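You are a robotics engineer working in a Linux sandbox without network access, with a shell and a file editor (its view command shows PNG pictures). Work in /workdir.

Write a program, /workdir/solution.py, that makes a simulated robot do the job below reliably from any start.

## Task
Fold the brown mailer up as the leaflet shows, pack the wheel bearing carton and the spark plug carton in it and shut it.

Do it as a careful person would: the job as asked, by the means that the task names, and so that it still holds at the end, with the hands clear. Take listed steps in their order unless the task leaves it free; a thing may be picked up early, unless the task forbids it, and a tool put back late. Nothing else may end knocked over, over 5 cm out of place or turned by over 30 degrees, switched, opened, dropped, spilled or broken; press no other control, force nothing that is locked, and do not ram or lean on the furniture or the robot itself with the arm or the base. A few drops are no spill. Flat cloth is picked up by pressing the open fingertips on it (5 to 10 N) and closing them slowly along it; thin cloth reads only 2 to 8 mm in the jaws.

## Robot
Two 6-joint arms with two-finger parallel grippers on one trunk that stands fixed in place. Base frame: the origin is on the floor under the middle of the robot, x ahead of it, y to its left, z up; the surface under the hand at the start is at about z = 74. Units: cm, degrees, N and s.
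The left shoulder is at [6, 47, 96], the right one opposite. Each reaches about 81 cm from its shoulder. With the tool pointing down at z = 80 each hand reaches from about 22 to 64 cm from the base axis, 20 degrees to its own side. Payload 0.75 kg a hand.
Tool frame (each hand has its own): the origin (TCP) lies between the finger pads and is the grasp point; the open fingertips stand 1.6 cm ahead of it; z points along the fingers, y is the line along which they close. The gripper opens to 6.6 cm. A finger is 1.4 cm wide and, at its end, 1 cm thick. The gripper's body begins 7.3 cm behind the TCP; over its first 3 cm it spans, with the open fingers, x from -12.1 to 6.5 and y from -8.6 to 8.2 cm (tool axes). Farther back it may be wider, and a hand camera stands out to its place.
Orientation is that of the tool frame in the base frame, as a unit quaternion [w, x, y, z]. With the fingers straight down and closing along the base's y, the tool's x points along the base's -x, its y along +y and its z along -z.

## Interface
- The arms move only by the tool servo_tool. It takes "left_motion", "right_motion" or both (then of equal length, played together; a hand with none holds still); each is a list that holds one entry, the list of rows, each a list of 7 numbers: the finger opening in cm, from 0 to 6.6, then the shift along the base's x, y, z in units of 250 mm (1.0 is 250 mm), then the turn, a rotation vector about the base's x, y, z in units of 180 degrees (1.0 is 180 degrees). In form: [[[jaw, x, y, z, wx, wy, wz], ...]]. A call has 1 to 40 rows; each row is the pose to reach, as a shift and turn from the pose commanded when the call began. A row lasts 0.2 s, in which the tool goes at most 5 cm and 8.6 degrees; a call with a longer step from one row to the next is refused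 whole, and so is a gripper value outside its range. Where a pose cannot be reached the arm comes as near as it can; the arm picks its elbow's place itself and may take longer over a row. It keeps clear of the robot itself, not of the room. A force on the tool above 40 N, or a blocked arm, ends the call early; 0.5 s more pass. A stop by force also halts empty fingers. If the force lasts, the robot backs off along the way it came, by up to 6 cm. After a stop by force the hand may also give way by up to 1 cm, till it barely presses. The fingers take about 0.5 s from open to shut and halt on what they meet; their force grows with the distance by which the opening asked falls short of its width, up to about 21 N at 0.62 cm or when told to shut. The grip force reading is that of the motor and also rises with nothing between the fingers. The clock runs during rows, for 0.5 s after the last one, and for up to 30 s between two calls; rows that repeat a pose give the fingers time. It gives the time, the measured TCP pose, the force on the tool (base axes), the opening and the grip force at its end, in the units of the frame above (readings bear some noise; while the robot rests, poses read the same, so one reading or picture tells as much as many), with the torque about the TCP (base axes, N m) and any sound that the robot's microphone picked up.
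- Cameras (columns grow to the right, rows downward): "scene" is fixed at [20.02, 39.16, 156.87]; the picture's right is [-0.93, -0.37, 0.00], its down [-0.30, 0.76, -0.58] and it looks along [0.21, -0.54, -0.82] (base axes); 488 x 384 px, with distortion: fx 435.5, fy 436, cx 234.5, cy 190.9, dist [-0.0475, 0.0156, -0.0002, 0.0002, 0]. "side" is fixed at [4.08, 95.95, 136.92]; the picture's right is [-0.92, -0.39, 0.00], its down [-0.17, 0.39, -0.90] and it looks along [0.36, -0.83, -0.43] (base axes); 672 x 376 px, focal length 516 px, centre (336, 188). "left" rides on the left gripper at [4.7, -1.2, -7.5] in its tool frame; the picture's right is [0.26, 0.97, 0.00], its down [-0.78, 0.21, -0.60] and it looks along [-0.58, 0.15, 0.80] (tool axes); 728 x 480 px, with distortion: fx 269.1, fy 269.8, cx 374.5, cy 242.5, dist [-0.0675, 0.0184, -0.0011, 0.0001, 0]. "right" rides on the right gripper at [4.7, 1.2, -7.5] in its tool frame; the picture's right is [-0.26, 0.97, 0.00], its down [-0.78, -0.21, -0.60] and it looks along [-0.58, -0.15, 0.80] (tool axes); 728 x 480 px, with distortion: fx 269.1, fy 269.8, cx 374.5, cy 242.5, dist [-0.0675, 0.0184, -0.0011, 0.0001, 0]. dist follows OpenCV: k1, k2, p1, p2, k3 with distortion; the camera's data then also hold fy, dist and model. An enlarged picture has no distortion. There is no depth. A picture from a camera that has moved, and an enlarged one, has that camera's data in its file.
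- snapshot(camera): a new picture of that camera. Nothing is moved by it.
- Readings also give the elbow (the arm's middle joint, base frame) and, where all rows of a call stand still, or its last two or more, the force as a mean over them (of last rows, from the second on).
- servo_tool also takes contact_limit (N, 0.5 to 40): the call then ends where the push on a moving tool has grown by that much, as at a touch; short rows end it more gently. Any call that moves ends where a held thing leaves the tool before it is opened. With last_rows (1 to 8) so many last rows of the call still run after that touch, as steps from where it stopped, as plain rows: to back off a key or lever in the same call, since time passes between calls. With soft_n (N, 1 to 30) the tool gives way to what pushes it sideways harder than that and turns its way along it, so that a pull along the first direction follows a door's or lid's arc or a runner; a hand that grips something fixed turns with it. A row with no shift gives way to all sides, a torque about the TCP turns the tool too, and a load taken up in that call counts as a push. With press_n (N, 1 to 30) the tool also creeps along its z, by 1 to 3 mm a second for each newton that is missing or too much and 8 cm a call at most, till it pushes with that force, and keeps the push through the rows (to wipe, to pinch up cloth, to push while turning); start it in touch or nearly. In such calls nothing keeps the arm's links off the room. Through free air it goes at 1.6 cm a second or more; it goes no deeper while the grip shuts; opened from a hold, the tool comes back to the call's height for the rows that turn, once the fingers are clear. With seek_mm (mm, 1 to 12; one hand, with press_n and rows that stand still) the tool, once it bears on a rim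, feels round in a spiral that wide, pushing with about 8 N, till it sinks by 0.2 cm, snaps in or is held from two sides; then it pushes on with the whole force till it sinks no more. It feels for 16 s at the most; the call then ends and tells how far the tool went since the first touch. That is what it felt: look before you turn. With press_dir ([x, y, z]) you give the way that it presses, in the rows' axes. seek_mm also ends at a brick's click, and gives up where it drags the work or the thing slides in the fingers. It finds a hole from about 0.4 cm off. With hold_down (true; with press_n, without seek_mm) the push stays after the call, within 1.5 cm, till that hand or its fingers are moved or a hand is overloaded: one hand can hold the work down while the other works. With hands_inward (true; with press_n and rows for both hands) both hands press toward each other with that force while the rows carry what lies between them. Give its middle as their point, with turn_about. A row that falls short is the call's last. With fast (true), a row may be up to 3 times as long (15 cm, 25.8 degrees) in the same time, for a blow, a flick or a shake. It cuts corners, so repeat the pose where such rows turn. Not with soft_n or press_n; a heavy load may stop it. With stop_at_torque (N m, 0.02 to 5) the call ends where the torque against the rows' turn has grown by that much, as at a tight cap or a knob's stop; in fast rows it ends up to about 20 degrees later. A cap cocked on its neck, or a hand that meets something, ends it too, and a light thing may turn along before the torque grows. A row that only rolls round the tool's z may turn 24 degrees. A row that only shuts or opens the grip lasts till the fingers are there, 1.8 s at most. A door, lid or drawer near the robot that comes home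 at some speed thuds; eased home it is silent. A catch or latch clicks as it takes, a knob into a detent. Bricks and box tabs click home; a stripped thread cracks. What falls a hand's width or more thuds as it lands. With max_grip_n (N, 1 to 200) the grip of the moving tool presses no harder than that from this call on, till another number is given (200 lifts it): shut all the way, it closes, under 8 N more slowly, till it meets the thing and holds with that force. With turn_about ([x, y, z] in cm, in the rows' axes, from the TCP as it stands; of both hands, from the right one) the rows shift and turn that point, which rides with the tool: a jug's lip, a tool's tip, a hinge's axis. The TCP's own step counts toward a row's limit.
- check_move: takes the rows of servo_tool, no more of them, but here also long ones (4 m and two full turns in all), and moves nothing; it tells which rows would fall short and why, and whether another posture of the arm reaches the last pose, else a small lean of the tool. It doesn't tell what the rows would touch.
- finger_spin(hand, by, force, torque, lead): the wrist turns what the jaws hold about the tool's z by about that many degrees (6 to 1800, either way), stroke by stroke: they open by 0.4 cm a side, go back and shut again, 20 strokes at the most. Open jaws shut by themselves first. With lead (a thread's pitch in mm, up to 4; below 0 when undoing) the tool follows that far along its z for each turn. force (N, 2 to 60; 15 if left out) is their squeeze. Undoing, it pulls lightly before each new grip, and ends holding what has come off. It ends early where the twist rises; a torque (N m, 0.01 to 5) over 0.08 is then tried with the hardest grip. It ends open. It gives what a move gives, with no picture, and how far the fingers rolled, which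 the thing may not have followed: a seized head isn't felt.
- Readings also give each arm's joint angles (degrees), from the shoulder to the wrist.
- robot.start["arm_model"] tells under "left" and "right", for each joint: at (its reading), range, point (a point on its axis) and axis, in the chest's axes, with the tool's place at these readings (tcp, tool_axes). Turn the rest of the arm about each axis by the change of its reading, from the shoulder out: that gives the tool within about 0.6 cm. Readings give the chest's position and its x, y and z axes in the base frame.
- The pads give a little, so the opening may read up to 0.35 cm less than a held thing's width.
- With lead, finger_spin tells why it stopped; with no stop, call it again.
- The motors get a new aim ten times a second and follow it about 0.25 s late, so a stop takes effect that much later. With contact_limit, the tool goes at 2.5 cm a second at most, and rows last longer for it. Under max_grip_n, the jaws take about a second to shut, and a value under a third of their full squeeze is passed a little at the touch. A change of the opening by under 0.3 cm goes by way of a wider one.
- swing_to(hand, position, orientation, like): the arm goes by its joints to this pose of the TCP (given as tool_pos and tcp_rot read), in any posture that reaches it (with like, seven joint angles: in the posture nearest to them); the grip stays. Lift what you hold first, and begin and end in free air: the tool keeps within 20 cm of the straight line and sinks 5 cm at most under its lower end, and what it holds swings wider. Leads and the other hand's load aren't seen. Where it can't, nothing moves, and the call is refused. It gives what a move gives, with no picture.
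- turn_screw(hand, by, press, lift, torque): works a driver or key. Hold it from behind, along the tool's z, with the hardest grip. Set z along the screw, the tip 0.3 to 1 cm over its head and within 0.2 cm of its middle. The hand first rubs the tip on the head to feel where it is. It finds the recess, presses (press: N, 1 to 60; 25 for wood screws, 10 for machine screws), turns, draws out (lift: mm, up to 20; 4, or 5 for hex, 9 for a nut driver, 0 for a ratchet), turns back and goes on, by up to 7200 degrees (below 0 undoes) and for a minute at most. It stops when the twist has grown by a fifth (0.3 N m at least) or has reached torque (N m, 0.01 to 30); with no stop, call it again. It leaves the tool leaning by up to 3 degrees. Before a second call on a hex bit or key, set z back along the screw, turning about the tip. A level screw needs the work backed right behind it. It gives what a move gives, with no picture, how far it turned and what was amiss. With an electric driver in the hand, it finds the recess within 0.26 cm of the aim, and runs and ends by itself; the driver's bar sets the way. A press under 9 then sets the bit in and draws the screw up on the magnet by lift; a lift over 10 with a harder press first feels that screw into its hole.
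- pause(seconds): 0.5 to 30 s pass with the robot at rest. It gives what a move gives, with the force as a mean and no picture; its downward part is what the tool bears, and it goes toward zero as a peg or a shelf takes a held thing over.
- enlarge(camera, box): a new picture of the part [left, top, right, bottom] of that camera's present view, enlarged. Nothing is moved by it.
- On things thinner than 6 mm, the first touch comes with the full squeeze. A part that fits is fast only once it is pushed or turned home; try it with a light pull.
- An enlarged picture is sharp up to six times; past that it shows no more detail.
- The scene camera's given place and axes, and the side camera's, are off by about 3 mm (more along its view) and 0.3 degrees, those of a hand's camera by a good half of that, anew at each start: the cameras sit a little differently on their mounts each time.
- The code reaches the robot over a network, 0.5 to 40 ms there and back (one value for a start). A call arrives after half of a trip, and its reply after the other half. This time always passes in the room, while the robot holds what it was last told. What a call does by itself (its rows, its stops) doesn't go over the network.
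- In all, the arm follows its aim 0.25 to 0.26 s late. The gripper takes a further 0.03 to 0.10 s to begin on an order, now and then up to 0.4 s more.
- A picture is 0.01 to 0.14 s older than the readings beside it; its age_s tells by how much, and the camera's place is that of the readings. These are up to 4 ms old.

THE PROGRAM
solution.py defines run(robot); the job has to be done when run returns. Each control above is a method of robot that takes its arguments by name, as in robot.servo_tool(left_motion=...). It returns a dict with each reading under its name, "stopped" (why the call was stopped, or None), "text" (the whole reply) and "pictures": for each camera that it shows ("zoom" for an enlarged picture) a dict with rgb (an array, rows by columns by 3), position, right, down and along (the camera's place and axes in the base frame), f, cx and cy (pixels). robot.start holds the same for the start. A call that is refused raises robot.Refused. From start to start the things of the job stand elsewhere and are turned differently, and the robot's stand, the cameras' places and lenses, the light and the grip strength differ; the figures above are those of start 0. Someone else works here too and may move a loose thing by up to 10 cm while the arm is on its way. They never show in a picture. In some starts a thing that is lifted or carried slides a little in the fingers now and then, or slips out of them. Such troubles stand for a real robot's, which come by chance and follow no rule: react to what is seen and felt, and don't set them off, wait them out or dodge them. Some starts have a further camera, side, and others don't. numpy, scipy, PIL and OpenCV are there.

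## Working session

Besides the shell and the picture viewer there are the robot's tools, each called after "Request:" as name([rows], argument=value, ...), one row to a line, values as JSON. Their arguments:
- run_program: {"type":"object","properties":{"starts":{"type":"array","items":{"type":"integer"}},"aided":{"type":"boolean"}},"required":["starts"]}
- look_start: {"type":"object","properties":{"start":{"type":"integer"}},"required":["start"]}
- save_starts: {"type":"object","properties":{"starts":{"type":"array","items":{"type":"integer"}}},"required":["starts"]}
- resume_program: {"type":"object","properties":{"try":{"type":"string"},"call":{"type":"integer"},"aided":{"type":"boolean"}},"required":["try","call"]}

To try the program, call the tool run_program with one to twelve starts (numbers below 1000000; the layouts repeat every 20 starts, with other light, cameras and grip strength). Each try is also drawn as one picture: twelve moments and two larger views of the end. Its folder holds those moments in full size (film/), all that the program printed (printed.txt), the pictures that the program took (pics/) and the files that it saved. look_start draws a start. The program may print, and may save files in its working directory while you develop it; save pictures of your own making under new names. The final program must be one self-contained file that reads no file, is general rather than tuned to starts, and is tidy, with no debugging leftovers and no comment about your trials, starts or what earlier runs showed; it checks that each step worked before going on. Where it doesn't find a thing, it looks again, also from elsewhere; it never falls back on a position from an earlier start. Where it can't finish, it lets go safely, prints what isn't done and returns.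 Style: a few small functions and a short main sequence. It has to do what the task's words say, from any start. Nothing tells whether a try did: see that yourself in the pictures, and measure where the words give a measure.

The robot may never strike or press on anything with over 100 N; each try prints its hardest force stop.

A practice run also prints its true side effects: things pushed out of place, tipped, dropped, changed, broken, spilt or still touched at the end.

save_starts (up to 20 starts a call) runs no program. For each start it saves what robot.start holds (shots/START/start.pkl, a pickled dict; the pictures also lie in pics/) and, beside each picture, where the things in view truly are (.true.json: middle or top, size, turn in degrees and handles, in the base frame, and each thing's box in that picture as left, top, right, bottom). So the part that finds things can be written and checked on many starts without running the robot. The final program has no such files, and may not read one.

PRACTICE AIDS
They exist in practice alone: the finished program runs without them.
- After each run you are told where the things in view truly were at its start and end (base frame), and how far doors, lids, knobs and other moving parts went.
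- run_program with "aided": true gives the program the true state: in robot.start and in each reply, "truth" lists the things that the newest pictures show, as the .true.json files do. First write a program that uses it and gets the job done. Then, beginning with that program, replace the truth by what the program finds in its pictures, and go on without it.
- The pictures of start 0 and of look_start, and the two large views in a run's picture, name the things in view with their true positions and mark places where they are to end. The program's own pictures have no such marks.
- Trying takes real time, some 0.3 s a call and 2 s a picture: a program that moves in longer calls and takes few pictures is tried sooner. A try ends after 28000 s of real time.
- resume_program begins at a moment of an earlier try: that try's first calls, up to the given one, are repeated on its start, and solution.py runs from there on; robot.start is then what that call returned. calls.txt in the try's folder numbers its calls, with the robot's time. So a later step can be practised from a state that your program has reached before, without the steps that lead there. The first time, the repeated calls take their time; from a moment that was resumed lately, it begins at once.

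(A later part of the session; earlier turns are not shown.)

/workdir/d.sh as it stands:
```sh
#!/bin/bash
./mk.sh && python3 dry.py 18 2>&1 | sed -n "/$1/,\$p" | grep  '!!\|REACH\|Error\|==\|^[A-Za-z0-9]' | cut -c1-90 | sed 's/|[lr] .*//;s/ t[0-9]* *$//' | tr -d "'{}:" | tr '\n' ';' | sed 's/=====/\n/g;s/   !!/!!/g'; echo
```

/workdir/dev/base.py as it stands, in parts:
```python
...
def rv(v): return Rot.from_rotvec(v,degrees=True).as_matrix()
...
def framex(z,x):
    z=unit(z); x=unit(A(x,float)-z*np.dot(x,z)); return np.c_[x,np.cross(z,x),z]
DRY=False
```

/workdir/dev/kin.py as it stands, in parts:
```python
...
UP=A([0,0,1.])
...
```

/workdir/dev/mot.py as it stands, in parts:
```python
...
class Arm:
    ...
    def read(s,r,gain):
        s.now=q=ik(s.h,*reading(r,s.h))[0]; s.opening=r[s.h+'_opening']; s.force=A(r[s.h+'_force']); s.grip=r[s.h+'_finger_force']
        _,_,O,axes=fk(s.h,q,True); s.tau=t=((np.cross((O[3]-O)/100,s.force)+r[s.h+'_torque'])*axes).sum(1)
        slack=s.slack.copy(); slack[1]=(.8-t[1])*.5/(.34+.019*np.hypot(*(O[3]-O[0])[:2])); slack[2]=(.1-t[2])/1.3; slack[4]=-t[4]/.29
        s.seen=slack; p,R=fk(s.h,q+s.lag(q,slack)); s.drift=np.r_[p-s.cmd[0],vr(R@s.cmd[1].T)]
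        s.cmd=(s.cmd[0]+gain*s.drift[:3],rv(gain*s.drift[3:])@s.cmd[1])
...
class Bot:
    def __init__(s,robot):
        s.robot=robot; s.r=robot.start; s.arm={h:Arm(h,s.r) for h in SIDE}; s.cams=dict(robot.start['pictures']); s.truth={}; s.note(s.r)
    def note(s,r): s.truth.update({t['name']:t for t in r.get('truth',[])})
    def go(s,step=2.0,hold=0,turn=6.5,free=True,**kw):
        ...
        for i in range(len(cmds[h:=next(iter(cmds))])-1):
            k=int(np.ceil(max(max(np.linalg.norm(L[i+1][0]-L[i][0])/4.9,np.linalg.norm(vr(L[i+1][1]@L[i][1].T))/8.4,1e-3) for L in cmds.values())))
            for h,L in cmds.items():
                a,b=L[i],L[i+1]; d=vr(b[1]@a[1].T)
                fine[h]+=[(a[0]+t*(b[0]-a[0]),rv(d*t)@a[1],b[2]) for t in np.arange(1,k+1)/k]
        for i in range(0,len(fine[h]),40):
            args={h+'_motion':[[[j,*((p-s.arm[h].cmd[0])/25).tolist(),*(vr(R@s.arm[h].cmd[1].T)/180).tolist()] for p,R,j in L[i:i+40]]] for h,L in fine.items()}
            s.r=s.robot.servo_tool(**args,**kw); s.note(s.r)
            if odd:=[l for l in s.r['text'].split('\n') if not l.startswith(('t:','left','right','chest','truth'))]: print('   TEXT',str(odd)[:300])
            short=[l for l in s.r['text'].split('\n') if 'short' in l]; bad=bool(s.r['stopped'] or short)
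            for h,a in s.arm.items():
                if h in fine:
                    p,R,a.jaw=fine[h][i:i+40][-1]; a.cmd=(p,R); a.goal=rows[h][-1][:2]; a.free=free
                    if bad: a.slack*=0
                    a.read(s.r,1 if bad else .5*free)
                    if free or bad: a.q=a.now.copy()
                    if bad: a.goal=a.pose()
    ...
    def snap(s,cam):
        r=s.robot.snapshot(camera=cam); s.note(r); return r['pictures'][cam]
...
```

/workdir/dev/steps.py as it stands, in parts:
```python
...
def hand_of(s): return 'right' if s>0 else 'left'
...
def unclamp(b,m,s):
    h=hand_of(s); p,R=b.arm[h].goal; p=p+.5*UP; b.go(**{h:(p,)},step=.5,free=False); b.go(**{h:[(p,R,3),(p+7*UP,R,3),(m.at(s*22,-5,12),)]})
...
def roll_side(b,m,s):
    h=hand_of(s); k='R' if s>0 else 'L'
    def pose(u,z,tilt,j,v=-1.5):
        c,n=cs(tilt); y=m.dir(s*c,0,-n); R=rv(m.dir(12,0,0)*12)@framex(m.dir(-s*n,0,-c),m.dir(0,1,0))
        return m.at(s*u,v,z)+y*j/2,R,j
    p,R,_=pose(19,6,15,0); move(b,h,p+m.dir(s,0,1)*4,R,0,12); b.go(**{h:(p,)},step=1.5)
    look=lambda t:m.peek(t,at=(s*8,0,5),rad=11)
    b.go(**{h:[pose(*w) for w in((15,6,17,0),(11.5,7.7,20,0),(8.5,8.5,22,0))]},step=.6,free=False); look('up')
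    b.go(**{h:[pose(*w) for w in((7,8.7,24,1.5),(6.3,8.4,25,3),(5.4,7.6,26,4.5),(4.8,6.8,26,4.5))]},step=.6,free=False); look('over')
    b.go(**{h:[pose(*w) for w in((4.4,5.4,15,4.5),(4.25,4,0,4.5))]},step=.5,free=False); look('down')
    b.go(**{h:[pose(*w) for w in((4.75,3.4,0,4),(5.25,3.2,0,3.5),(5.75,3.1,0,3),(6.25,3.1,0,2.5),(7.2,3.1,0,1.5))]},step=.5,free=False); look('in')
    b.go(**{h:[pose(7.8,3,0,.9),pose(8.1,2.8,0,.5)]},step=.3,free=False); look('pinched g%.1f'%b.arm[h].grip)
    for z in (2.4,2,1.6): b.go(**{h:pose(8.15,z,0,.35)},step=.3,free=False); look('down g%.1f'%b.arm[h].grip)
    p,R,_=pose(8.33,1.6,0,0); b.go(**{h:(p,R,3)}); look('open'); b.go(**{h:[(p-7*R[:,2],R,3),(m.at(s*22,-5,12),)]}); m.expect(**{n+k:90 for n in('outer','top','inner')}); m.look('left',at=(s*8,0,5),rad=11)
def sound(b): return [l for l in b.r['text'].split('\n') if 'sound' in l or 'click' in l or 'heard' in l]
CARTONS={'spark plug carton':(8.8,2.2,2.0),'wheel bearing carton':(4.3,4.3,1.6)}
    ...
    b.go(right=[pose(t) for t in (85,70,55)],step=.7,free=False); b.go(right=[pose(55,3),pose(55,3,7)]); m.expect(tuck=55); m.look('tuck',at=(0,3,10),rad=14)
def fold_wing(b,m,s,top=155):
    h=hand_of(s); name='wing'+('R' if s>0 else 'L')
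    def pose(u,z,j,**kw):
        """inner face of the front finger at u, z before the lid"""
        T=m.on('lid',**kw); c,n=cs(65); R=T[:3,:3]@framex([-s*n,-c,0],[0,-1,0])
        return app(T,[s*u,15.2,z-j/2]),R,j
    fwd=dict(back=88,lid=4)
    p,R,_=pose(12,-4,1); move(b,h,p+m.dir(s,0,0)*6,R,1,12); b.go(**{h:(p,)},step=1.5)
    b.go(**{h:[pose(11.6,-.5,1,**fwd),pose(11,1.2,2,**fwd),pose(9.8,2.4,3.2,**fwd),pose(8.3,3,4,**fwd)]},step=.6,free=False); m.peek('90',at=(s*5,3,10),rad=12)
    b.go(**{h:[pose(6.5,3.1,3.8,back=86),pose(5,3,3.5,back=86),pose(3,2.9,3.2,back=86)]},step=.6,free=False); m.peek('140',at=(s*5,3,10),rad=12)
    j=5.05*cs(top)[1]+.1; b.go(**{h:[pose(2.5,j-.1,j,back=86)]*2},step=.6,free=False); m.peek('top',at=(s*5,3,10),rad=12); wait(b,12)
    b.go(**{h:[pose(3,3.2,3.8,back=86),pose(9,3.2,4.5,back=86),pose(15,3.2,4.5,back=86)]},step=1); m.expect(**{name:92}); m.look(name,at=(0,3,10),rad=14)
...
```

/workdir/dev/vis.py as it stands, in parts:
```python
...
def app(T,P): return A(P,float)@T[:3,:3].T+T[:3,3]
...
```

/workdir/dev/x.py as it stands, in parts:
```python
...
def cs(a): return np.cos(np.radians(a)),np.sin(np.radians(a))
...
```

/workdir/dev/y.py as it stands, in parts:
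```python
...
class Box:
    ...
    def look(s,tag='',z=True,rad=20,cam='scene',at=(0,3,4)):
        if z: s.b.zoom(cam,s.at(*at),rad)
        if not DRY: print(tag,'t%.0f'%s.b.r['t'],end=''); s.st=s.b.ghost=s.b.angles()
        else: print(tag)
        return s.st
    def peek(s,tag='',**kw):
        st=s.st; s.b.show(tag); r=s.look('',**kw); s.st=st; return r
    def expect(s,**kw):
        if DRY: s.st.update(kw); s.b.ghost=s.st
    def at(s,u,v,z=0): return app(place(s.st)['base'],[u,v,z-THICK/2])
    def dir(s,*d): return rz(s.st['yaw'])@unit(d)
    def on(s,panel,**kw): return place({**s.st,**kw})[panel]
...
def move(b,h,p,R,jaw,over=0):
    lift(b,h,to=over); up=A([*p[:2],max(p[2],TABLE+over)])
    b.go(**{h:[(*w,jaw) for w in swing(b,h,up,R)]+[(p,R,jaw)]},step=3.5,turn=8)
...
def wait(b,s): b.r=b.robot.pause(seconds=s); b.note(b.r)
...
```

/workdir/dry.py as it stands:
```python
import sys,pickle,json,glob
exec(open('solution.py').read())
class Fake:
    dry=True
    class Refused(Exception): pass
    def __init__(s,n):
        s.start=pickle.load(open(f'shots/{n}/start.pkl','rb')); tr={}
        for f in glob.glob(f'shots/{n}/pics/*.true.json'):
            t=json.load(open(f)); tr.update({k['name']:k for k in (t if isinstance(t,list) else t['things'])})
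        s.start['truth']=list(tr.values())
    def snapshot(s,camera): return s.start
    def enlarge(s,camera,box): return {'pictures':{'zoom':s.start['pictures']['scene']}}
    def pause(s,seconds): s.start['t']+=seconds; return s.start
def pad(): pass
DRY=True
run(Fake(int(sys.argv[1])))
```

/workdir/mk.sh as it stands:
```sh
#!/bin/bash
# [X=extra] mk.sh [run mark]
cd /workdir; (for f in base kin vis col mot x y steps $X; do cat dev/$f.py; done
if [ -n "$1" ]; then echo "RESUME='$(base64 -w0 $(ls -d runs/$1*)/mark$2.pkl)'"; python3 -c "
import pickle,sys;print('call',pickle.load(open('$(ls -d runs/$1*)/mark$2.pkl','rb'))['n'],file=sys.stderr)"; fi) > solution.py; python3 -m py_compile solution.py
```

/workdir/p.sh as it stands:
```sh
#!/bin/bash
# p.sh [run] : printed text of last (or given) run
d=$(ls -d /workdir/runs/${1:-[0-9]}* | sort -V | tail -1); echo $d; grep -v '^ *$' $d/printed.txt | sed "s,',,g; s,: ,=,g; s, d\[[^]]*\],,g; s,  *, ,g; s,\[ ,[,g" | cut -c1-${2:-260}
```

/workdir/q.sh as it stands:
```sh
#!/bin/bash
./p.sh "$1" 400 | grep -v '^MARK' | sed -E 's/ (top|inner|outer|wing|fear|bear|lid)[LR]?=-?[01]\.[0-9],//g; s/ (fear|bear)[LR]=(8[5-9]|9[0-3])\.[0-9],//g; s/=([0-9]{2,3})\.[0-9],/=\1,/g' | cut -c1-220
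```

Request:
resume_program(try="038_start18", call=161, aided=true)

```text
start 18: the program ran to its end; ended at 403 s after 22 calls; force stops 0; side effects: mailer front is still touched; picture: runs/040_start18/film.png
truly, at the start (base frame, cm): brown mailer middle [33.3, -0.6, 74.1], turned -94.0 degrees; wheel bearing carton middle [47.2, -22.3, 74.8], turned 144.0 degrees; brown mailer inside top [33.7, -0.6, 74.2], turned -94.0 degrees; spark plug carton middle [37.2, -27.0, 75.0], turned 60.0 degrees; brown mailer back wall middle [40.8, -1.1, 74.1], turned to -0.0 degrees (shut 90.0, open 0.0); brown mailer left outer wall middle [34.0, 10.9, 74.1], turned to -0.0 degrees (shut 90.0, open 0.0); brown mailer left back ear middle [41.3, 9.2, 74.1], turned to 0.0 degrees (shut 90.0, open 0.0); brown mailer right inner wall middle [32.1, -18.4, 74.1], turned to -0.0 degrees (shut 90.0, open 0.0); brown mailer front wall middle [25.8, -0.1, 74.1], turned to 0.0 degrees (shut 90.0, open 0.0); brown mailer left wall top middle [34.2, 14.1, 74.1], turned to -0.0 degrees (shut 90.0, open 0.0); brown mailer left front ear middle [26.6, 10.2, 74.1], turned to -0.0 degrees (shut 90.0, open 0.0); brown mailer right wall top middle [32.3, -15.3, 74.1], turned to -0.0 degrees (shut 90.0, open 0.0); brown mailer right lid wing middle [47.6, -11.5, 74.1], turned to 0.0 degrees (shut 90.0, open 0.0); brown mailer left inner wall middle [34.4, 17.2, 74.1], turned to -0.0 degrees (shut 90.0, open 0.0); brown mailer lid middle [48.2, -1.6, 74.1], turned to -0.0 degrees (shut 90.0, open 0.0); brown mailer right back ear middle [39.9, -11.4, 74.1], turned to 0.0 degrees (shut 90.0, open 0.0)
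truly, at the end (base frame, cm): brown mailer middle [38.1, 1.2, 74.1], turned -89.0 degrees; wheel bearing carton middle [28.1, -25.8, 74.8], turned 90.0 degrees; brown mailer inside top [38.5, 1.2, 74.2], turned -89.0 degrees; spark plug carton middle [46.0, -27.2, 75.0], turned 0.0 degrees; brown mailer left front ear middle [35.1, 9.4, 77.0], turned to 91.9 degrees (shut 90.0, open 0.0); brown mailer front wall middle [33.2, 1.1, 77.0], turned to 85.6 degrees (shut 90.0, open 0.0); brown mailer left back ear middle [41.4, 9.6, 77.3], turned to 88.5 degrees (shut 90.0, open 0.0); brown mailer left outer wall middle [37.9, 12.7, 74.1], turned to 0.4 degrees (shut 90.0, open 0.0); brown mailer back wall middle [43.5, 1.3, 76.9], turned to 72.9 degrees (shut 90.0, open 0.0); brown mailer left wall top middle [37.8, 15.9, 74.1], turned to 0.4 degrees (shut 90.0, open 0.0); brown mailer right front ear middle [35.4, -7.2, 77.0], turned to 89.3 degrees (shut 90.0, open 0.0); brown mailer left lid wing middle [45.5, 11.2, 84.1], turned to 1.1 degrees (shut 90.0, open 0.0); brown mailer right inner wall middle [38.2, -6.9, 77.2], turned to 91.6 degrees (shut 90.0, open 0.0); brown mailer lid middle [45.7, 1.3, 84.1], turned to 0.4 degrees (shut 90.0, open 0.0); brown mailer right wall top middle [38.2, -7.2, 80.0], turned to 87.7 degrees (shut 90.0, open 0.0); brown mailer left inner wall middle [37.8, 19.0, 74.2], turned to -0.1 degrees (shut 90.0, open 0.0)
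truly, parts that move: brown mailer back wall turns from 90 (shut) to 0 (open) degrees: -0 at the start, -0 to 74.1 on the way, 72.9 at the end; brown mailer left outer wall turns from 90 (shut) to 0 (open) degrees: -0 at the start, -0 to 0.4 on the way, 0.4 at the end; brown mailer left back ear turns from 90 (shut) to 0 (open) degrees: 0 at the start, 0 to 88.5 on the way, 88.5 at the end; brown mailer right inner wall turns from 90 (shut) to 0 (open) degrees: -0 at the start, -0 to 104.6 on the way, 91.6 at the end; brown mailer front wall turns from 90 (shut) to 0 (open) degrees: 0 at the start, 0 to 86.1 on the way, 85.6 at the end; brown mailer left wall top turns from 90 (shut) to 0 (open) degrees: -0 at the start, -0 to 0.4 on the way, 0.4 at the end; brown mailer left front ear turns from 90 (shut) to 0 (open) degrees: -0 at the start, -0 to 92 on the way, 91.9 at the end; brown mailer right wall top turns from 90 (shut) to 0 (open) degrees: -0 at the start, -0 to 89.3 on the way, 87.7 at the end
0, 'fearL': 91.9, 'bearL': 88.5, 'wingL': 1.1, 'x': 38.1, 'y': 1.2, 'yaw': -89.0}
MARK 10 call 183
```

```bash
cd /workdir && ./q.sh
```

```text
/workdir/runs/040_start18
===== roll_side [1]
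up t386 |l [33.2 5.5 78. ] e[0.42 -0.24 0.77] F[-0. 3. 11.] j0.1 |r [36.6 -7.8 82.4] e[-0.02 -0.14 -0.14] F[-8. -12. 1.] j0.0
 t386 {front=85, back=74, outerR=87, topR=12, innerR=7.9, x=38, y=1.2, yaw=-89.2}
over t389 |l [33.2 5.5 78. ] e[0.42 -0.24 0.77] F[0. 2. 11.] j0.1 |r [36.7 -6.1 79.9] e[0.12 -0.09 0.05] F[-8. -11. 5.] j4.5
 t389 {front=85, back=74, outerR=90, topR=60, innerR=18, x=38, y=1.2, yaw=-89.2}
down t391 |l [33.2 5.5 78. ] e[0.43 -0.25 0.77] F[-1. 2. 11.] j0.1 |r [36.7 -5.7 78.2] e[0.06 -0.04 0.17] F[-8. -13. 3.] j4.5
 t391 {front=85, back=73, outerR=90, topR=84, innerR=35, x=38, y=1.2, yaw=-89.3}
in t393 |l [33.2 5.5 78. ] e[0.47 -0.26 0.75] F[-0. 2. 11.] j0.2 |r [36.8 -6.8 77.4] e[0.22 0.3 0.3 ] F[10. 16. -5.] j1.3
 t393 {front=86, back=73, outerR=89, topR=89, innerR=77, x=38, y=1.2, yaw=-89.0}
pinched g11.1 t395 |l [33.2 5.5 78. ] e[0.45 -0.26 0.74] F[-0. 3. 11.] j0.1 |r [36.8 -7.1 77.4] e[0.22 0.39 0.62] F[4. 10. 13.] j0.6
 t395 {front=85, back=72, outerR=89, topR=75, innerR=104, x=38, y=1.2, yaw=-89.1}
 TEXT [heard=click]
down g30.3 t396 |l [33.2 5.5 78. ] e[0.46 -0.26 0.74] F[-0. 3. 10.] j0.1 |r [36.9 -7.1 77.3] e[0.23 0.36 0.9 ] F[-2. -2. 16.] j0.6
 t396 {front=85, back=72, outerR=89, topR=88, innerR=92, x=38, y=1.2, yaw=-89.1}
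down g16.6 t397 |l [33.2 5.5 78. ] e[0.48 -0.26 0.73] F[-0. 1. 10.] j0.1 |r [36.9 -7.1 77.3] e[0.26 0.38 1.26] F[-4. -1. 20.] j0.6
 t397 {front=85, back=72, outerR=89, topR=88, innerR=91, x=38, y=1.2, yaw=-89.0}
down g16.8 t398 |l [33.2 5.5 78. ] e[0.48 -0.26 0.73] F[-0. 2. 11.] j0.1 |r [37. -7.1 77.1] e[0.34 0.4 1.47] F[-2. -1. 20.] j0.7
 t398 {front=85, back=72, outerR=89, topR=88, innerR=91, x=38, y=1.2, yaw=-89.0}
open t400 |l [33.2 5.5 78. ] e[0.48 -0.27 0.74] F[-1. 2. 11.] j0.1 |r [36.8 -7.4 75.7] e[0.13 0.05 0.07] F[2. 4. 5.] j3.0
 t400 {front=85, back=72, outerR=89, topR=87, innerR=91, x=38, y=1.2, yaw=-89.0}
left t403 {front=85, back=72, outerR=89, topR=87, innerR=91, x=38, y=1.2, yaw=-89.0}
```

```bash
cd /workdir && python3 - <<'E'
s=open('dev/steps.py').read()
s=s.replace("for z in (2.4,2,1.6): b.go","for z in (2.2,): b.go")
s=s.replace("p,R,_=pose(8.33,1.6,0,0); b.go(**{h:(p,R,3)}); look('open'); b.go(**{h:[(p-7*R[:,2],R,3),","p,R,_=pose(8.33,2.8,0,0); b.go(**{h:[(p,R,3),(p-7*R[:,2],R,3),")
open('dev/steps.py','w').write(s)
E
cat > dev/t1.py <<'E'
def probe(b,m):
    h='left'; s=-1
    def pose(t,u=6,z=-1):
        T=m.on('lid',back=t,lid=0); c,n=cs(60); R=T[:3,:3]@framex([-s*n,-c,0],[0,-1,0])
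        return app(T,[s*u,11,z]),R,0
    p,R,_=pose(60,11); move(b,h,p+m.dir(s,0,0)*6,R,0,12); b.go(**{h:[pose(60,11),pose(60)]},step=1.5)
    for t in (80,88,94,100): b.go(**{h:pose(t)},step=.5,free=False); m.peek('push %d'%t,at=(0,3,5),rad=12)
    wait(b,10); b.go(**{h:[pose(80),pose(60),pose(60,14)]},step=.7); m.look('free',at=(0,3,5),rad=12); wait(b,5); m.look('free',at=(0,3,5),rad=12)
    b.snap('left'); b.snap('right')
STEPS=STEPS[:11]+[(swap,1),(raise_side,-1),(roll_side,-1),(probe,)]
E
X=t1 ./mk.sh && python3 dry.py 18 2>&1 | sed -n "/probe/,\$p" | grep '!!\|REACH\|Error' ; X=t1 ./mk.sh 038 9
```

```text
   !! {'lshirt': -2.4}
   !! {'lshirt': -1.7, 'lwingL': 0.7}
   !! {'lwingL': 0.4}
   !! {'lwingL': 0.5}
   !! {'lwingL': 0.7}
   !! {'lwingL': 0.9}
   !! {'lshirt': -0.2, 'lwingL': 0.4}call 161
```

Request:
resume_program(try="038_start18", call=161, aided=true)

```text
start 18: the program ran to its end; ended at 513 s after 72 calls; force stops 0; side effects: mailer front is still touched; mailer right inner is still touched; picture: runs/041_start18/film.png
truly, at the start (base frame, cm): brown mailer middle [33.3, -0.6, 74.1], turned -94.0 degrees; wheel bearing carton middle [47.2, -22.3, 74.8], turned 144.0 degrees; brown mailer inside top [33.7, -0.6, 74.2], turned -94.0 degrees; spark plug carton middle [37.2, -27.0, 75.0], turned 60.0 degrees; brown mailer back wall middle [40.8, -1.1, 74.1], turned to -0.0 degrees (shut 90.0, open 0.0); brown mailer left outer wall middle [34.0, 10.9, 74.1], turned to -0.0 degrees (shut 90.0, open 0.0); brown mailer left back ear middle [41.3, 9.2, 74.1], turned to 0.0 degrees (shut 90.0, open 0.0); brown mailer right inner wall middle [32.1, -18.4, 74.1], turned to -0.0 degrees (shut 90.0, open 0.0); brown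 mailer front wall middle [25.8, -0.1, 74.1], turned to 0.0 degrees (shut 90.0, open 0.0); brown mailer left wall top middle [34.2, 14.1, 74.1], turned to -0.0 degrees (shut 90.0, open 0.0); brown mailer left front ear middle [26.6, 10.2, 74.1], turned to -0.0 degrees (shut 90.0, open 0.0); brown mailer right wall top middle [32.3, -15.3, 74.1], turned to -0.0 degrees (shut 90.0, open 0.0); brown mailer right lid wing middle [47.6, -11.5, 74.1], turned to 0.0 degrees (shut 90.0, open 0.0); brown mailer left inner wall middle [34.4, 17.2, 74.1], turned to -0.0 degrees (shut 90.0, open 0.0); brown mailer lid middle [48.2, -1.6, 74.1], turned to -0.0 degrees (shut 90.0, open 0.0); brown mailer right back ear middle [39.9, -11.4, 74.1], turned to 0.0 degrees (shut 90.0, open 0.0)
truly, at the end (base frame, cm): brown mailer middle [38.4, -3.9, 74.1], turned -90.0 degrees; wheel bearing carton middle [28.1, -25.8, 74.8], turned 90.0 degrees; brown mailer inside top [38.8, -3.9, 74.2], turned -90.0 degrees; spark plug carton middle [46.0, -27.2, 75.0], turned 0.0 degrees; brown mailer right front ear middle [35.4, -12.2, 77.1], turned to 88.5 degrees (shut 90.0, open 0.0); brown mailer right inner wall middle [38.4, -10.1, 78.8], turned to 76.0 degrees (shut 90.0, open 0.0); brown mailer front wall middle [33.4, -3.8, 77.0], turned to 82.0 degrees (shut 90.0, open 0.0); brown mailer right wall top middle [38.4, -12.7, 80.1], turned to 51.2 degrees (shut 90.0, open 0.0); brown mailer right outer wall middle [38.4, -12.7, 77.1], turned to 85.4 degrees (shut 90.0, open 0.0); brown mailer left lid wing middle [44.3, 6.0, 84.5], turned to -0.7 degrees (shut 90.0, open 0.0); brown mailer right back ear middle [41.5, -12.3, 77.1], turned to 88.3 degrees (shut 90.0, open 0.0); brown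 mailer left back ear middle [41.5, 4.5, 77.2], turned to 88.6 degrees (shut 90.0, open 0.0); brown mailer left wall top middle [38.4, 8.4, 79.0], turned to 48.7 degrees (shut 90.0, open 0.0); brown mailer left inner wall middle [38.4, 5.7, 80.3], turned to 57.2 degrees (shut 90.0, open 0.0); brown mailer left outer wall middle [38.4, 6.6, 76.4], turned to 50.9 degrees (shut 90.0, open 0.0); brown mailer back wall middle [43.5, -3.9, 77.0], turned to 80.7 degrees (shut 90.0, open 0.0)
truly, parts that move: brown mailer back wall turns from 90 (shut) to 0 (open) degrees: -0 at the start, -0 to 89.9 on the way, 80.7 at the end; brown mailer left outer wall turns from 90 (shut) to 0 (open) degrees: -0 at the start, -0 to 91.9 on the way, 50.9 at the end; brown mailer left back ear turns from 90 (shut) to 0 (open) degrees: 0 at the start, 0 to 95.3 on the way, 88.6 at the end; brown mailer right inner wall turns from 90 (shut) to 0 (open) degrees: -0 at the start, -0 to 105.1 on the way, 76 at the end; brown mailer front wall turns from 90 (shut) to 0 (open) degrees: 0 at the start, 0 to 86.6 on the way, 82 at the end; brown mailer left wall top turns from 90 (shut) to 0 (open) degrees: -0 at the start, -0 to 89.3 on the way, 48.7 at the end; brown mailer left front ear turns from 90 (shut) to 0 (open) degrees: -0 at the start, -0 to 102.1 on the way, 87.2 at the end; brown mailer right wall top turns from 90 (shut) to 0 (open) degrees: -0 at the start, -0 to 89 on the way, 51.2 at the end
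 'fearL': 87.2, 'bearL': 88.6, 'wingL': -0.7, 'x': 38.4, 'y': -3.9, 'yaw': -90.0}
MARK 14 call 233
```

```bash
cd /workdir && ./q.sh | sed -E 's/\|[lr] \[[^]]*\]//g'
```

```text
/workdir/runs/041_start18
===== roll_side [1]
up t386  e[0.43 -0.23 0.77] F[-0. 3. 11.] j0.1  e[-0. -0.08 -0.14] F[-8. -11. 1.] j0.0
 t386 {front=85, back=74, outerR=87, topR=12, innerR=7.8, x=38, y=1.2, yaw=-89.2}
over t389  e[0.43 -0.24 0.77] F[0. 2. 11.] j0.1  e[0.07 -0.11 0.04] F[-8. -10. 5.] j4.5
 t389 {front=85, back=74, outerR=90, topR=60, innerR=18, x=38, y=1.2, yaw=-89.2}
down t391  e[0.43 -0.24 0.77] F[-1. 2. 11.] j0.1  e[0.04 -0.02 0.16] F[-7. -13. 3.] j4.5
 t391 {front=85, back=73, outerR=90, topR=84, innerR=35, x=38, y=1.2, yaw=-89.2}
in t393  e[0.49 -0.23 0.73] F[-0. 2. 11.] j0.1  e[0.19 0.29 0.35] F[10. 16. -5.] j1.3
 t393 {front=86, back=73, outerR=89, topR=89, innerR=77, x=38, y=1.2, yaw=-89.0}
pinched g10.4 t395  e[0.47 -0.24 0.71] F[-0. 1. 10.] j0.1  e[0.19 0.4 0.57] F[1. 4. 11.] j0.6
 t395 {front=85, back=72, outerR=89, topR=74, innerR=104, x=38, y=1.2, yaw=-89.0}
down g13.6 t396  e[0.48 -0.24 0.71] F[-0. 2. 10.] j0.1  e[0.2 0.36 1.16] F[-4. -2. 18.] j0.6
 t396 {front=85, back=72, outerR=89, topR=74, innerR=105, x=38, y=1.2, yaw=-89.0}
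left t400 {front=85, back=72, outerR=89, topR=73, innerR=105, x=38, y=1.2, yaw=-89.0}
===== swap [1]
clamp g33.1 t419 {front=85, back=72, outerR=89, topR=73, innerR=104, x=38, y=1.2, yaw=-89.0}
recentred t422 {front=83, back=72, outerR=89, topR=73, innerR=104, x=37, y=-3.9, yaw=-90.3}
pressed t423  e[0.23 0.08 0.61] F[-3. -5. 15.] j0.1
===== raise_side [-1]
 !! {lshirt=0.5}
 !! {lshirt=-1.2}
lifted t428  e[-0.03 0.04 -0.02] F[-6. 3. 6.] j5.0  e[0.19 -0.08 0.11] F[-2. -0. -8.] j0.1
 t428 {front=83, back=72, outerR=89, topR=73, innerR=104, x=37, y=-4.0, yaw=-90.2}
 !! {lshirt=-0.8}
under t430  e[0.18 0.19 0.06] F[-8. 10. 5.] j5.1  e[0.3 -0.09 0.18] F[0. 1. -7.] j0.1
 t430 {front=81, back=72, outerR=89, topR=73, innerR=103, x=37, y=-4.1, yaw=-90.3}
 !! {lshirt=-0.1}
35 t435  e[0.06 -0.02 0.12] F[-1. 1. -8.] j5.0  e[0.48 -0.01 0.57] F[-0. -3. 13.] j0.1
 t435 {front=82, back=72, outerR=85, topR=55, innerR=71, outerL=24, topL=17, innerL=14, x=38, y=-4.0, yaw=-90.6}
85 t439  e[0.04 0.06 0.04] F[-11. 11. 2.] j5.0  e[0.51 -0. 0.57] F[-0. -3. 11.] j0.1
 t439 {front=82, back=72, outerR=85, topR=55, innerR=71, outerL=81, topL=10, innerL=3.7, x=38, y=-4.0, yaw=-90.8}
raised t452 {front=82, back=72, outerR=85, topR=55, innerR=71, outerL=83, topL=6.6, x=38, y=-4.0, yaw=-90.9}
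===== roll_side [-1]
up t465  e[-0.09 0.09 -0.01] F[-7. 10. 4.] j0.0  e[0.53 0.06 0.58] F[-1. -1. 11.] j0.1
 t465 {front=82, back=72, outerR=85, topR=55, innerR=71, outerL=90, topL=14, innerL=3.9, x=38, y=-3.9, yaw=-90.9}
over t468  e[0.14 0.07 0.05] F[-8. 11. 6.] j4.5  e[0.54 0.06 0.58] F[-1. -2. 11.] j0.1
 t468 {front=82, back=72, outerR=85, topR=55, innerR=71, outerL=91, topL=66, innerL=13, fearL=102, bearL=95, x=38, y=-3.9, yaw=-90.8}
down t470  e[0.03 -0.07 0.19] F[-8. 15. 3.] j4.5  e[0.54 0.06 0.58] F[-1. -2. 11.] j0.1
 t470 {front=82, back=72, outerR=85, topR=55, innerR=71, outerL=91, topL=89, innerL=26, fearL=99, bearL=94, x=38, y=-3.9, yaw=-90.7}
in t472  e[0.41 -0.09 0.34] F[10. -16. -4.] j1.4  e[0.71 -0.07 0.59] F[-1. -3. 12.] j0.1
 t472 {front=82, back=72, outerR=85, topR=55, innerR=71, outerL=89, topL=89, innerL=76, x=38, y=-4.1, yaw=-91.5}
pinched g9.5 t474  e[0.32 -0.21 0.68] F[5. -10. 8.] j0.7  e[0.71 -0.07 0.57] F[-0. -2. 11.] j0.1
 t474 {front=82, back=72, outerR=85, topR=55, innerR=71, outerL=90, topL=72, innerL=105, x=38, y=-4.1, yaw=-91.3}
down g15.2 t476  e[0.34 -0.16 1.27] F[-2. 2. 18.] j0.7  e[0.71 -0.07 0.57] F[1. -3. 10.] j0.1
 t476 {front=82, back=72, outerR=85, topR=55, innerR=71, outerL=90, topL=72, innerL=105, x=38, y=-4.1, yaw=-91.3}
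left t479 {front=82, back=72, outerR=85, topR=55, innerR=71, outerL=90, topL=48, innerL=57, x=38, y=-4.1, yaw=-91.3}
===== probe []
 !! {lshirt=-2.1}
 !! {lshirt=-1.4, lwingL=0.6}
 !! {lwingL=0.4}
push 80 t488  e[0.67 0.4 -0.14] F[20. -6. -11.] j0.0  e[0.58 0.04 0.56] F[-2. -2. 10.] j0.1
 t488 {front=82, back=74, lid=12, outerR=85, topR=51, innerR=76, outerL=51, topL=48, innerL=57, wingL=14, x=38, y=-3.9, yaw=-89.6}
 !! {lwingL=0.4}
push 88 t490  e[0.79 0.48 -0.08] F[17. -6. -10.] j0.0  e[0.53 0.06 0.54] F[-3. -4. 10.] j0.2
 t490 {front=82, back=75, lid=24, outerR=85, topR=48, innerR=78, outerL=51, topL=48, innerL=57, wingL=23, x=38, y=-3.8, yaw=-89.1}
 !! {lwingL=0.7}
push 94 t491  e[0.67 0.34 0.14] F[17. -7. -9.] j0.0  e[0.56 0.05 0.55] F[-1. -3. 10.] j0.1
 t491 {front=82, back=89, lid=11, outerR=85, topR=50, innerR=77, outerL=51, topL=49, innerL=57, wingL=8.8, x=38, y=-3.8, yaw=-88.9}
 !! {lwingL=0.1}
push 100 t492  e[1.03 0.48 0.38] F[17. -6. -8.] j0.0  e[0.49 0.07 0.54] F[-3. -3. 11.] j0.2
 t492 {front=82, back=89, lid=17, outerR=85, topR=51, innerR=76, outerL=51, topL=49, innerL=57, wingL=9.1, x=38, y=-3.7, yaw=-88.5}
 !! {lshirt=0.1, lwingL=0.2}
free t508 {front=82, back=80, lid=17, outerR=85, topR=51, innerR=76, outerL=50, topL=48, innerL=57, x=38, y=-3.9, yaw=-90.2}
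free t513 {front=82, back=80, lid=17, outerR=85, topR=51, innerR=76, outerL=50, topL=48, innerL=57, x=38, y=-3.9, yaw=-90.0}
```

```bash
cd /workdir && python3 - <<'E'
import re,glob,ast,numpy as np
for r in ('038','039','040','041'):
    L=open(glob.glob(f'runs/{r}*')[0]+'/printed.txt').read().split('\n'); on=False
    for i,l in enumerate(L):
        if l.startswith('====='): on='roll_side' in l; k='L' if '-1' in l else 'R'
        if on and '{' in l and '!!' not in l:
            d=ast.literal_eval(l[l.index('{'):]); o,t,n=[d.get(x+k,0) for x in('outer','top','inner')]
            if o+t+n<240: continue
            c=lambda a:np.array([np.cos(np.radians(a)),np.sin(np.radians(a))])
            H=np.array([8.58,0])+5.89*c(o)+.49*c(o+t); tip=H+5.84*c(o+t+n)
            print(r,k,(L[i-1][:14] if l[0]==' ' else l[:14]).ljust(14),o,t,n,'sum %.1f'%(o+t+n),'tip',tip.round(2),'ears',d.get('fear'+k),d.get('bear'+k),'back',d.get('back'),d.get('front'))
E
```

```text
038 R in t396 |l [33 89.2 92.3 74.7 sum 256.2 tip [6.78 0.21] ears 89.3 89.1 back 71.6 86.3
038 R pinched t398 | 89.7 76.0 104.3 sum 270.0 tip [8.14 0.17] ears 89.4 89.3 back 71.6 86.0
038 R left t400    { 89.6 77.1 102.1 sum 268.8 tip [8.02 0.16] ears 89.4 89.3 back 71.6 85.8
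039 R in t393 |l [33 89.1 86.8 80.4 sum 256.3 tip [6.8  0.25] ears 89.3 89.1 back 72.9 85.7
039 R pinched t395 | 89.8 70.5 109.7 sum 270.0 tip [8.14 0.22] ears 89.4 89.3 back 72.8 85.6
039 L in t472 |l [37 89.6 94.4 71.1 sum 255.1 tip [6.63 0.21] ears 90.9 89.3 back 71.2 85.4
039 L pinched t474 | 89.7 72.4 107.8 sum 269.9 tip [8.13 0.2 ] ears 89.4 89.3 back 71.2 85.0
040 R in t393 |l [33 89.8 89.3 77.4 sum 256.5 tip [6.75 0.22] ears 89.4 89.3 back 73.0 86.1
040 R pinched g11.1  89.7 75.7 104.4 sum 269.8 tip [8.12 0.17] ears 89.4 89.3 back 72.9 85.5
040 R down g30.3 t39 89.8 88.3 92.1 sum 270.2 tip [8.13 0.07] ears 89.4 89.6 back 72.9 85.4
040 R down g16.6 t39 89.9 88.5 91.9 sum 270.3 tip [8.13 0.06] ears 89.4 89.9 back 72.9 85.4
040 R down g16.8 t39 89.9 88.5 91.9 sum 270.3 tip [8.13 0.06] ears 89.4 89.7 back 72.9 85.4
040 R open t400 |l [ 89.6 87.7 91.6 sum 268.9 tip [8.02 0.07] ears 89.4 89.3 back 72.9 85.6
040 R left t403    { 89.6 87.7 91.6 sum 268.9 tip [8.02 0.07] ears 89.3 89.3 back 72.9 85.6
041 R in t393 |l [33 89.9 89.0 77.8 sum 256.7 tip [6.76 0.22] ears 89.4 89.4 back 73.1 86.6
041 R pinched g10.4  89.9 74.0 104.5 sum 268.4 tip [7.96 0.19] ears 89.4 89.4 back 72.9 85.4
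041 R down g13.6 t39 89.8 74.0 105.0 sum 268.8 tip [8.01 0.19] ears 89.4 89.4 back 72.8 85.4
041 R left t400    { 89.8 73.4 105.1 sum 268.3 tip [7.96 0.19] ears 89.4 89.4 back 72.8 85.6
041 L in t472 |l [37 89.7 89.3 76.3 sum 255.3 tip [6.64 0.25] ears 91.2 89.3 back 72.5 82.1
041 L pinched g9.5 t 90.6 72.9 105.3 sum 268.8 tip [7.93 0.19] ears 91.5 90.7 back 72.5 82.1
041 L down g15.2 t47 90.6 72.9 105.9 sum 269.4 tip [7.99 0.19] ears 91.3 90.6 back 72.5 82.1
```

```bash
cd /workdir && ./p.sh 038 400 | grep -v '|l\||r\|MARK' | sed -E 's/ (top|inner|outer|lid)[LR]?=-?[01]\.[0-9],//g; s/, x=.*//' | sed -n '1,60p' | cut -c1-150; ./p.sh 039 400 | tail -12 | sed -E 's/\|[lr] \[[^]]*\]//g; s/ (top|inner|outer|fear|bear)[LR]?=[-0-9.]*,//g'
```

```text
/workdir/runs/038_start18
===== clear []
===== align []
aligned t39 {topR=0.8
===== wing []
 t47 {topR=0.8
hooked t61 {topR=0.8, wingR=1.0
let go t63 {topR=0.8, wingR=1.0
 t63 {topR=0.8, wingR=1.0
hooked t75 {topR=0.8, wingR=75.0
let go t77 {topR=0.8, wingR=35.4
===== prime []
 t85 {topR=0.8, wingR=35.3
 t98 {front=47.4, back=5.3, wingR=46.9
primed t103 {front=14.9, wingR=35.1
===== front []
held t110 {front=14.9, wingR=35.1
 t122 {front=62.7, wingR=35.1
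 t124 {front=69.5, wingR=35.1
 !! {rtable=0.2, rbearR=0.7}
 t131 {front=140.6, outerR=4.7, fearR=-6.0, bearR=4.4, wingR=35.1, fearL=-1.0
front t152 {front=84.2, fearR=-1.4, bearR=1.3, wingR=34.9, fearL=-0.8, bearL=1.3
===== back []
 t162 {front=90.3, fearR=-1.4, bearR=1.3, wingR=34.9, fearL=-0.8, bearL=1.3
 t174 {front=97.5, back=86.2, lid=6.9, fearR=-1.4, bearR=1.3, wingR=12.9, fearL=-0.8, bearL=1.3, wingL=1.3
 t186 {front=84.0, back=133.5, lid=7.0, fearR=-1.4, wingR=-11.7, fearL=-0.8, bearL=1.3, wingL=1.3
 t204 {front=83.9, back=82.7, outerR=2.4, fearR=-1.3, bearR=-0.6, wingR=5.9, fearL=-0.8, bearL=1.3, wingL=1.2
free t206 {front=83.9, back=82.7, fearR=-1.3, bearR=-0.6, wingR=6.3, fearL=-0.8, bearL=1.3, wingL=1.2
===== ears [-1]
clamp g32.9 t211 {front=85.5, back=78.2, fearR=-1.3, bearR=-0.6, wingR=6.3, fearL=-0.8, bearL=1.3, wingL=1.2
recentred t213 {front=84.3, back=77.7, fearR=-1.3, bearR=-0.6, wingR=6.3, fearL=-0.8, bearL=1.3, wingL=1.2
clamped t214 {front=85.2, back=77.4, fearR=-1.3, bearR=-0.6, wingR=6.3, fearL=-0.8, bearL=1.3, wingL=1.2
 t225 {front=85.1, back=77.4, fearR=-1.3, bearR=-0.6, wingR=6.2, fearL=153.7, bearL=-0.6, wingL=1.2
fearL t242 {front=84.4, back=77.4, fearR=-1.3, wingR=6.2, fearL=92.0, wingL=1.2
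 !! {lJ6lo=0.8}
 t252 {front=84.6, back=78.9, fearR=-1.3, wingR=6.2, fearL=110.0, bearL=146.2, wingL=1.2
 !! {lJ6lo=1.0}
bearL t270 {front=84.6, back=74.3, fearR=-1.3, wingR=6.2, fearL=92.0, bearL=87.6, wingL=1.2
===== unclamp [1]
===== ears [1]
clamp g32.5 t283 {front=86.1, back=73.8, fearR=-1.2, wingR=1.4, fearL=92.0, bearL=87.5, wingL=1.2
recentred t285 {front=85.3, back=73.7, fearR=-1.2, wingR=1.4, fearL=92.0, bearL=87.5, wingL=1.2
clamped t287 {front=85.7, back=73.7, fearR=-1.2, wingR=1.4, fearL=92.0, bearL=87.5, wingL=1.1
 t301 {front=86.0, back=73.7, fearR=151.7, wingR=1.4, fearL=92.0, bearL=87.5, wingL=1.1
fearR t318 {front=85.4, back=73.7, fearR=92.4, wingR=1.4, fearL=92.0, bearL=87.5, wingL=1.1
 t328 {front=85.5, back=78.6, fearR=106.5, bearR=144.8, wingR=1.4, fearL=92.0, bearL=87.5, wingL=1.1
bearR t346 {front=85.5, back=72.7, fearR=92.4, bearR=87.0, wingR=1.4, fearL=92.0, bearL=87.5, wingL=1.1
===== raise_side [1]
 t352 {front=74.9, back=72.6, fearR=92.4, bearR=87.0, wingR=1.4, fearL=91.9, bearL=87.5, wingL=1.1
 t354 {front=74.3, back=72.6, outerR=2.0, fearR=92.3, bearR=86.9, wingR=1.4, fearL=91.9, bearL=87.5, wingL=1.1
 t359 {front=86.1, back=72.5, outerR=31.0, topR=9.5, innerR=8.8, fearR=92.3, bearR=86.9, wingR=1.4, fearL=91.9, bearL=87.5, wingL=1.1
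 t363 {front=86.0, back=72.5, outerR=82.5, topR=4.5, innerR=3.7, fearR=92.3, bearR=86.9, wingR=1.4, fearL=91.9, bearL=87.5, wingL=1.1
raised t376 {front=85.8, back=72.5, outerR=84.5, fearR=92.3, bearR=87.4, wingR=1.4, fearL=91.9, bearL=87.4, wingL=1.0
===== roll_side [1]
 t388 {front=85.7, back=72.5, outerR=89.5, topR=14.0, innerR=8.0, fearR=92.3, bearR=89.2, wingR=1.4, fearL=91.9, bearL=87.4, wingL=1.0
 t391 {front=85.7, back=72.5, outerR=90.6, topR=61.3, innerR=19.0, fearR=92.4, bearR=90.6, wingR=1.4, fearL=91.9, bearL=87.4, wingL=1.0
 t393 {front=85.7, back=72.3, outerR=90.5, topR=92.5, innerR=25.0, fearR=92.4, bearR=90.2, wingR=1.4, fearL=91.9, bearL=87.4, wingL=1.0
[]
 t396 {front=86.3, back=71.6, outerR=89.2, topR=92.3, innerR=74.7, fearR=89.3, bearR=89.1, wingR=1.4, fearL=91.9, bearL=87.4, wingL=1.0
[]
MARK 17 call 283
===== fold_wing [-1]
 !! {lshirt=-0.3}
 !! {lshirt=-0.3}
90 t644  e[0.35 0.24 -0.14] F[-8. 10. 5.] j4.0  e[0.29 0.16 0.65] F[-2. -2. 11.] j0.1
 t644 {front=85.1, back=67.7, lid=4.5, tuck=48.8, wingR=76.6, wingL=65.4, x=37.8, y=-3.9, yaw=-90.7}
140 t648  e[0.02 0.02 -0.08] F[-10. 10. 5.] j3.2  e[0.72 -0.05 0.64] F[-0. -4. 10.] j0.1
 t648 {front=85.6, back=67.7, lid=5.6, tuck=48.8, wingR=76.6, wingL=141.8, x=38.5, y=-4.4, yaw=-93.0}
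top t649  e[-0.03 0.05 -0.1 ] F[-10. 10. 6.] j2.3  e[0.72 -0.05 0.64] F[-0. -3. 11.] j0.1
 t649 {front=85.6, back=60.7, lid=5.5, tuck=48.8, wingR=76.6, wingL=113.0, x=38.4, y=-4.4, yaw=-92.9}
wingL t665 {front=85.2, back=60.8, lid=5.5, tuck=48.8, wingR=76.6, wingL=57.1, x=38.4, y=-4.3, yaw=-92.4}
MARK 18 call 294
```

```bash
cd /workdir && python3 - <<'E'
s=open('dev/steps.py').read()
old=s[s.index("    b.go(**{h:[pose(*w) for w in((4.75,3.4,0,4)"):s.index("def sound(b)")]
new='''    b.go(**{h:[pose(*w) for w in((4.75,3.4,0,4),(5.25,3,0,3.5),(5.75,2.6,0,3),(6.25,2.4,0,2.5),(7.2,2.4,0,1.5))]},step=.5,free=False); b.heard=''
    for force in (6,4,9,6):
        b.go(**{h:[pose(8.33,2.4,0,0)]*3},step=.5,free=False,max_grip_n=200); look('pinched g%.1f'%b.arm[h].grip)
        b.go(**{h:[pose(8.33,2.4,0,0)]*2+[pose(8.33,.6,0,0)]},step=.3,free=False,max_grip_n=force); look('down %d g%.1f'%(force,b.arm[h].grip))
        if 'click' in b.heard or DRY: break
        b.go(**{h:[pose(7.2,1,0,1.5),pose(7.2,2.4,0,1.5)]},step=.5,free=False)
    p,R,_=pose(8.33,1.2,0,0); b.go(**{h:[(p,R,3),(p-8*R[:,2],R,3),(m.at(s*22,-5,12),)]},max_grip_n=200); m.expect(**{n+k:90 for n in('outer','top','inner')}); m.look('left',at=(s*8,0,5),rad=11)
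def beside(m,s,u,z,j,**kw):
    """inner face of the front finger at u, z before the lid"""
    T=m.on('lid',**kw); c,n=cs(65); R=T[:3,:3]@framex([-s*n,-c,0],[0,-1,0])
    return app(T,[s*u,15.2,z-j/2]),R,j
def straighten(b,m,s):
    h=hand_of(s); p,R,_=beside(m,s,10.5,-3.5,0); move(b,h,p+m.dir(s,0,0)*7,R,0,12); b.go(**{h:(p,)},step=1.5)
    b.go(**{h:beside(m,s,10.5,-.6,0,back=91,lid=0)},step=.5,free=False); m.peek('pushed',at=(s*5,3,8),rad=14); wait(b,5)
    b.go(**{h:[(p,R),(p+m.dir(s,0,0)*7,R)]},step=.7); m.expect(back=84); m.look('straight',at=(s*5,3,8),rad=14)
'''
s=s.replace(old,new)
old=s[s.index("def fold_wing"):]
new='''def fold_wing(b,m,s,top=152):
    h=hand_of(s); name='wing'+('R' if s>0 else 'L'); pose=lambda *a,**kw:beside(m,s,*a,**kw)
    fwd=dict(back=89,lid=3)
    p,R,_=pose(12,-3.5,1); move(b,h,p+m.dir(s,0,0)*6,R,1,12); b.go(**{h:(p,)},step=1.5)
    b.go(**{h:[pose(11.6,-.5,2,**fwd),pose(11,1.2,4,**fwd),pose(9.8,2.4,5.5,**fwd),pose(8.3,3,6,**fwd)]},step=.6,free=False); m.peek('90',at=(s*5,3,10),rad=12)
    fwd=dict(back=88,lid=1)
    b.go(**{h:[pose(6.5,3.1,5,**fwd),pose(5,3,3.8,**fwd),pose(2.6,2.9,3.2,**fwd)]},step=.6,free=False); m.peek('140',at=(s*5,3,10),rad=12)
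    j=5.05*cs(top)[1]+.1; b.go(**{h:[pose(2.2,j-.1,j,**fwd)]*2},step=.6,free=False); m.peek('top',at=(s*5,3,10),rad=12); wait(b,15); m.peek('held',at=(s*5,3,10),rad=12)
    b.go(**{h:[pose(3,3.2,3.8,**fwd),pose(9,3.2,5,**fwd),pose(15,3.2,5,**fwd)]},step=1); m.expect(**{name:92}); m.look(name,at=(0,3,10),rad=14)
def against(T,uv,R):
    N=-T[:3,2]; return app(T,[*uv,0])+N*(.08+.6*abs(N@R[:,0])+.9*abs(N@R[:,1])),R,0
def shut(b,m):
    unclamp(b,m,1); m.look('free',at=(0,2,9),rad=13); look=lambda t:m.peek(t,at=(0,0,7),rad=12)
    def q(lid,tuck,r=2.5,back=90):
        g=np.interp(back+lid+tuck,(150,260),(0,30)); R=rv(m.dir(1,0,0)*g)@rv(m.dir(0,-1,0)*22)@framex(-UP,m.dir(0,-1,0))
        return against(m.on('tuck',back=back,lid=lid,tuck=tuck),(0,19.45+r),R)
    def p(lid,r=3): return against(m.on('lid',back=90,lid=lid),(1.5,10.5+r),rv(m.dir(0,1,0)*36)@framex(-UP,m.dir(-1,0,0)))
    x,R,_=q(m.st['lid'],m.st['tuck'],back=m.st['back']); N=m.dir(0,1,1); move(b,'left',x+2*N+UP,R,0,21); b.go(left=[(x+1.5*N,),(x,)],step=.7)
    b.go(left=[q(*w) for w in((0,60),(2,75),(8,88))],step=.5,free=False); look('8/88')
    b.go(left=[q(*w) for w in((15,90),(22,92),(30,93),(38,95))],step=.5,free=False); m.expect(back=90,lid=38,tuck=95); look('38/95')
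    x,R,_=p(38); move(b,'right',x+m.dir(1,1,1)*4,R,0,14); b.go(right=[(x+1.2*N,),p(39)],step=.6); look('both')
    for ws in ([(42,103),(45,112)],[(50,116),(55,118),(60,117),(65,115)],[(70,110,1.9),(75,105,1.3)]):
        b.go(left=[q(*w) for w in ws],right=[p(w[0]) for w in ws],step=.4,free=False); m.expect(lid=ws[-1][0],tuck=ws[-1][1]); look(str(ws[-1]))
    x=b.arm['left'].goal[0]; b.go(left=[(x+m.dir(0,-1,.3)*2,),(x+m.dir(0,-1,2)*5,)],step=.7); look('off')
    b.go(right=[p(t) for t in(80,85,90,96)],step=.3,free=False); m.expect(lid=90,tuck=90); look('down')
    R=b.arm['left'].goal[1]; x=against(m.on('lid',back=90,lid=90),(-2,17.8),R)[0]; b.go(left=[(x+3*UP,),(x-.7*UP,)],step=.5,free=False); look('pressed'); wait(b,15); look('held')
    b.go(right=(p(90)[0]+4*UP,),step=.7); look('right off'); b.go(left=(x+4*UP,),step=.7); look('left off')
    b.go(left=(m.at(-20,-5,14),),right=(m.at(20,-5,14),)); wait(b,10); m.look('end',at=(0,0,5),rad=12)
STEPS=[(clear,),(align,),(wing,),(prime,),(front,),(back,),(ears,-1),(unclamp,1),(ears,1),(raise_side,1),(roll_side,1),(swap,1),(raise_side,-1),(roll_side,-1),(pack,),(tuck,),(fold_wing,1),(swap,1),(fold_wing,-1),(shut,)]
'''
s=s.replace(old,new)
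open('dev/steps.py','w').write(s)
s=open('dev/mot.py').read()
s=s.replace("            if odd:=[","            s.heard+=str(s.r.get('heard',''))+''.join(l for l in s.r['text'].split('\\n') if l.startswith('heard'))\n            if odd:=[").replace("s.truth={}; s.note(s.r)","s.truth={}; s.heard=''; s.note(s.r)")
open('dev/mot.py','w').write(s)
E
cat > dev/t1.py <<'E'
STEPS=STEPS[:10]+[(straighten,1)]+STEPS[10:]
E
X=t1 ./d.sh straighten
```

```text
 straighten [1];pushed;straight;
 roll_side [1];up;over;down;!! rinnerR 0.8;!! rinnerR 0.8;pinched g0.1;!! rinnerR -0.7;down 6 g0.1;!! rinnerR -0.4;left;
 swap [1];clamp g0.1;recentred;pressed;
 raise_side [-1];!! lshirt 0.5;!! lshirt -1.1;lifted;!! lshirt -0.6;under;!! lshirt -0.1;35;85;raised;
 roll_side [-1];up;over;down;!! linnerL 0.8;!! linnerL 0.8;pinched g0.1;!! linnerL -0.7;down 6 g0.1;!! linnerL -0.4;left;
 pack [];free;!! rwingR 0.3;!! rwingR 0.3;gripped g0.1;!! rwingR 0.3;!! rlid -0.6, rtuck -0.4;placed;!! rlid -0.5, rtuck -0.4;packed;!! rwingR -0.1;!! rwingR -0.7;!! rwingR -0.6;gripped g0.1;!! rwingR -0.7;!! rwingR 0.8;!! rtuck -0.9;!! rlid 0.9;placed;!! rlid 0.9;packed;
 tuck [];clamp g0.1;recentred;pressed;got g0.1;bent;tuck;
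 fold_wing [1];90;!! rwingR 0.0;140;!! rwingR -0.2;top;held;!! rwingR 0.1;wingR;
 swap [1];!! ltuck 0.9;!! rtuck 0.8;!! rtuck 0.6, rwingR -0.0;!! rwingR -0.0;clamp g0.1;!! rwingR 0.3;recentred;!! rwingR -0.2;pressed;
 fold_wing [-1];90;!! lwingL 0.0;140;!! lwingL -0.2;top;held;!! lwingL 0.1;wingL;
 shut [];!! rwingR -0.1;!! rtuck 0.9, rwingR -0.1;free;8/88;38/95;both;off;down;pressed;held;right off;left off;end;
```

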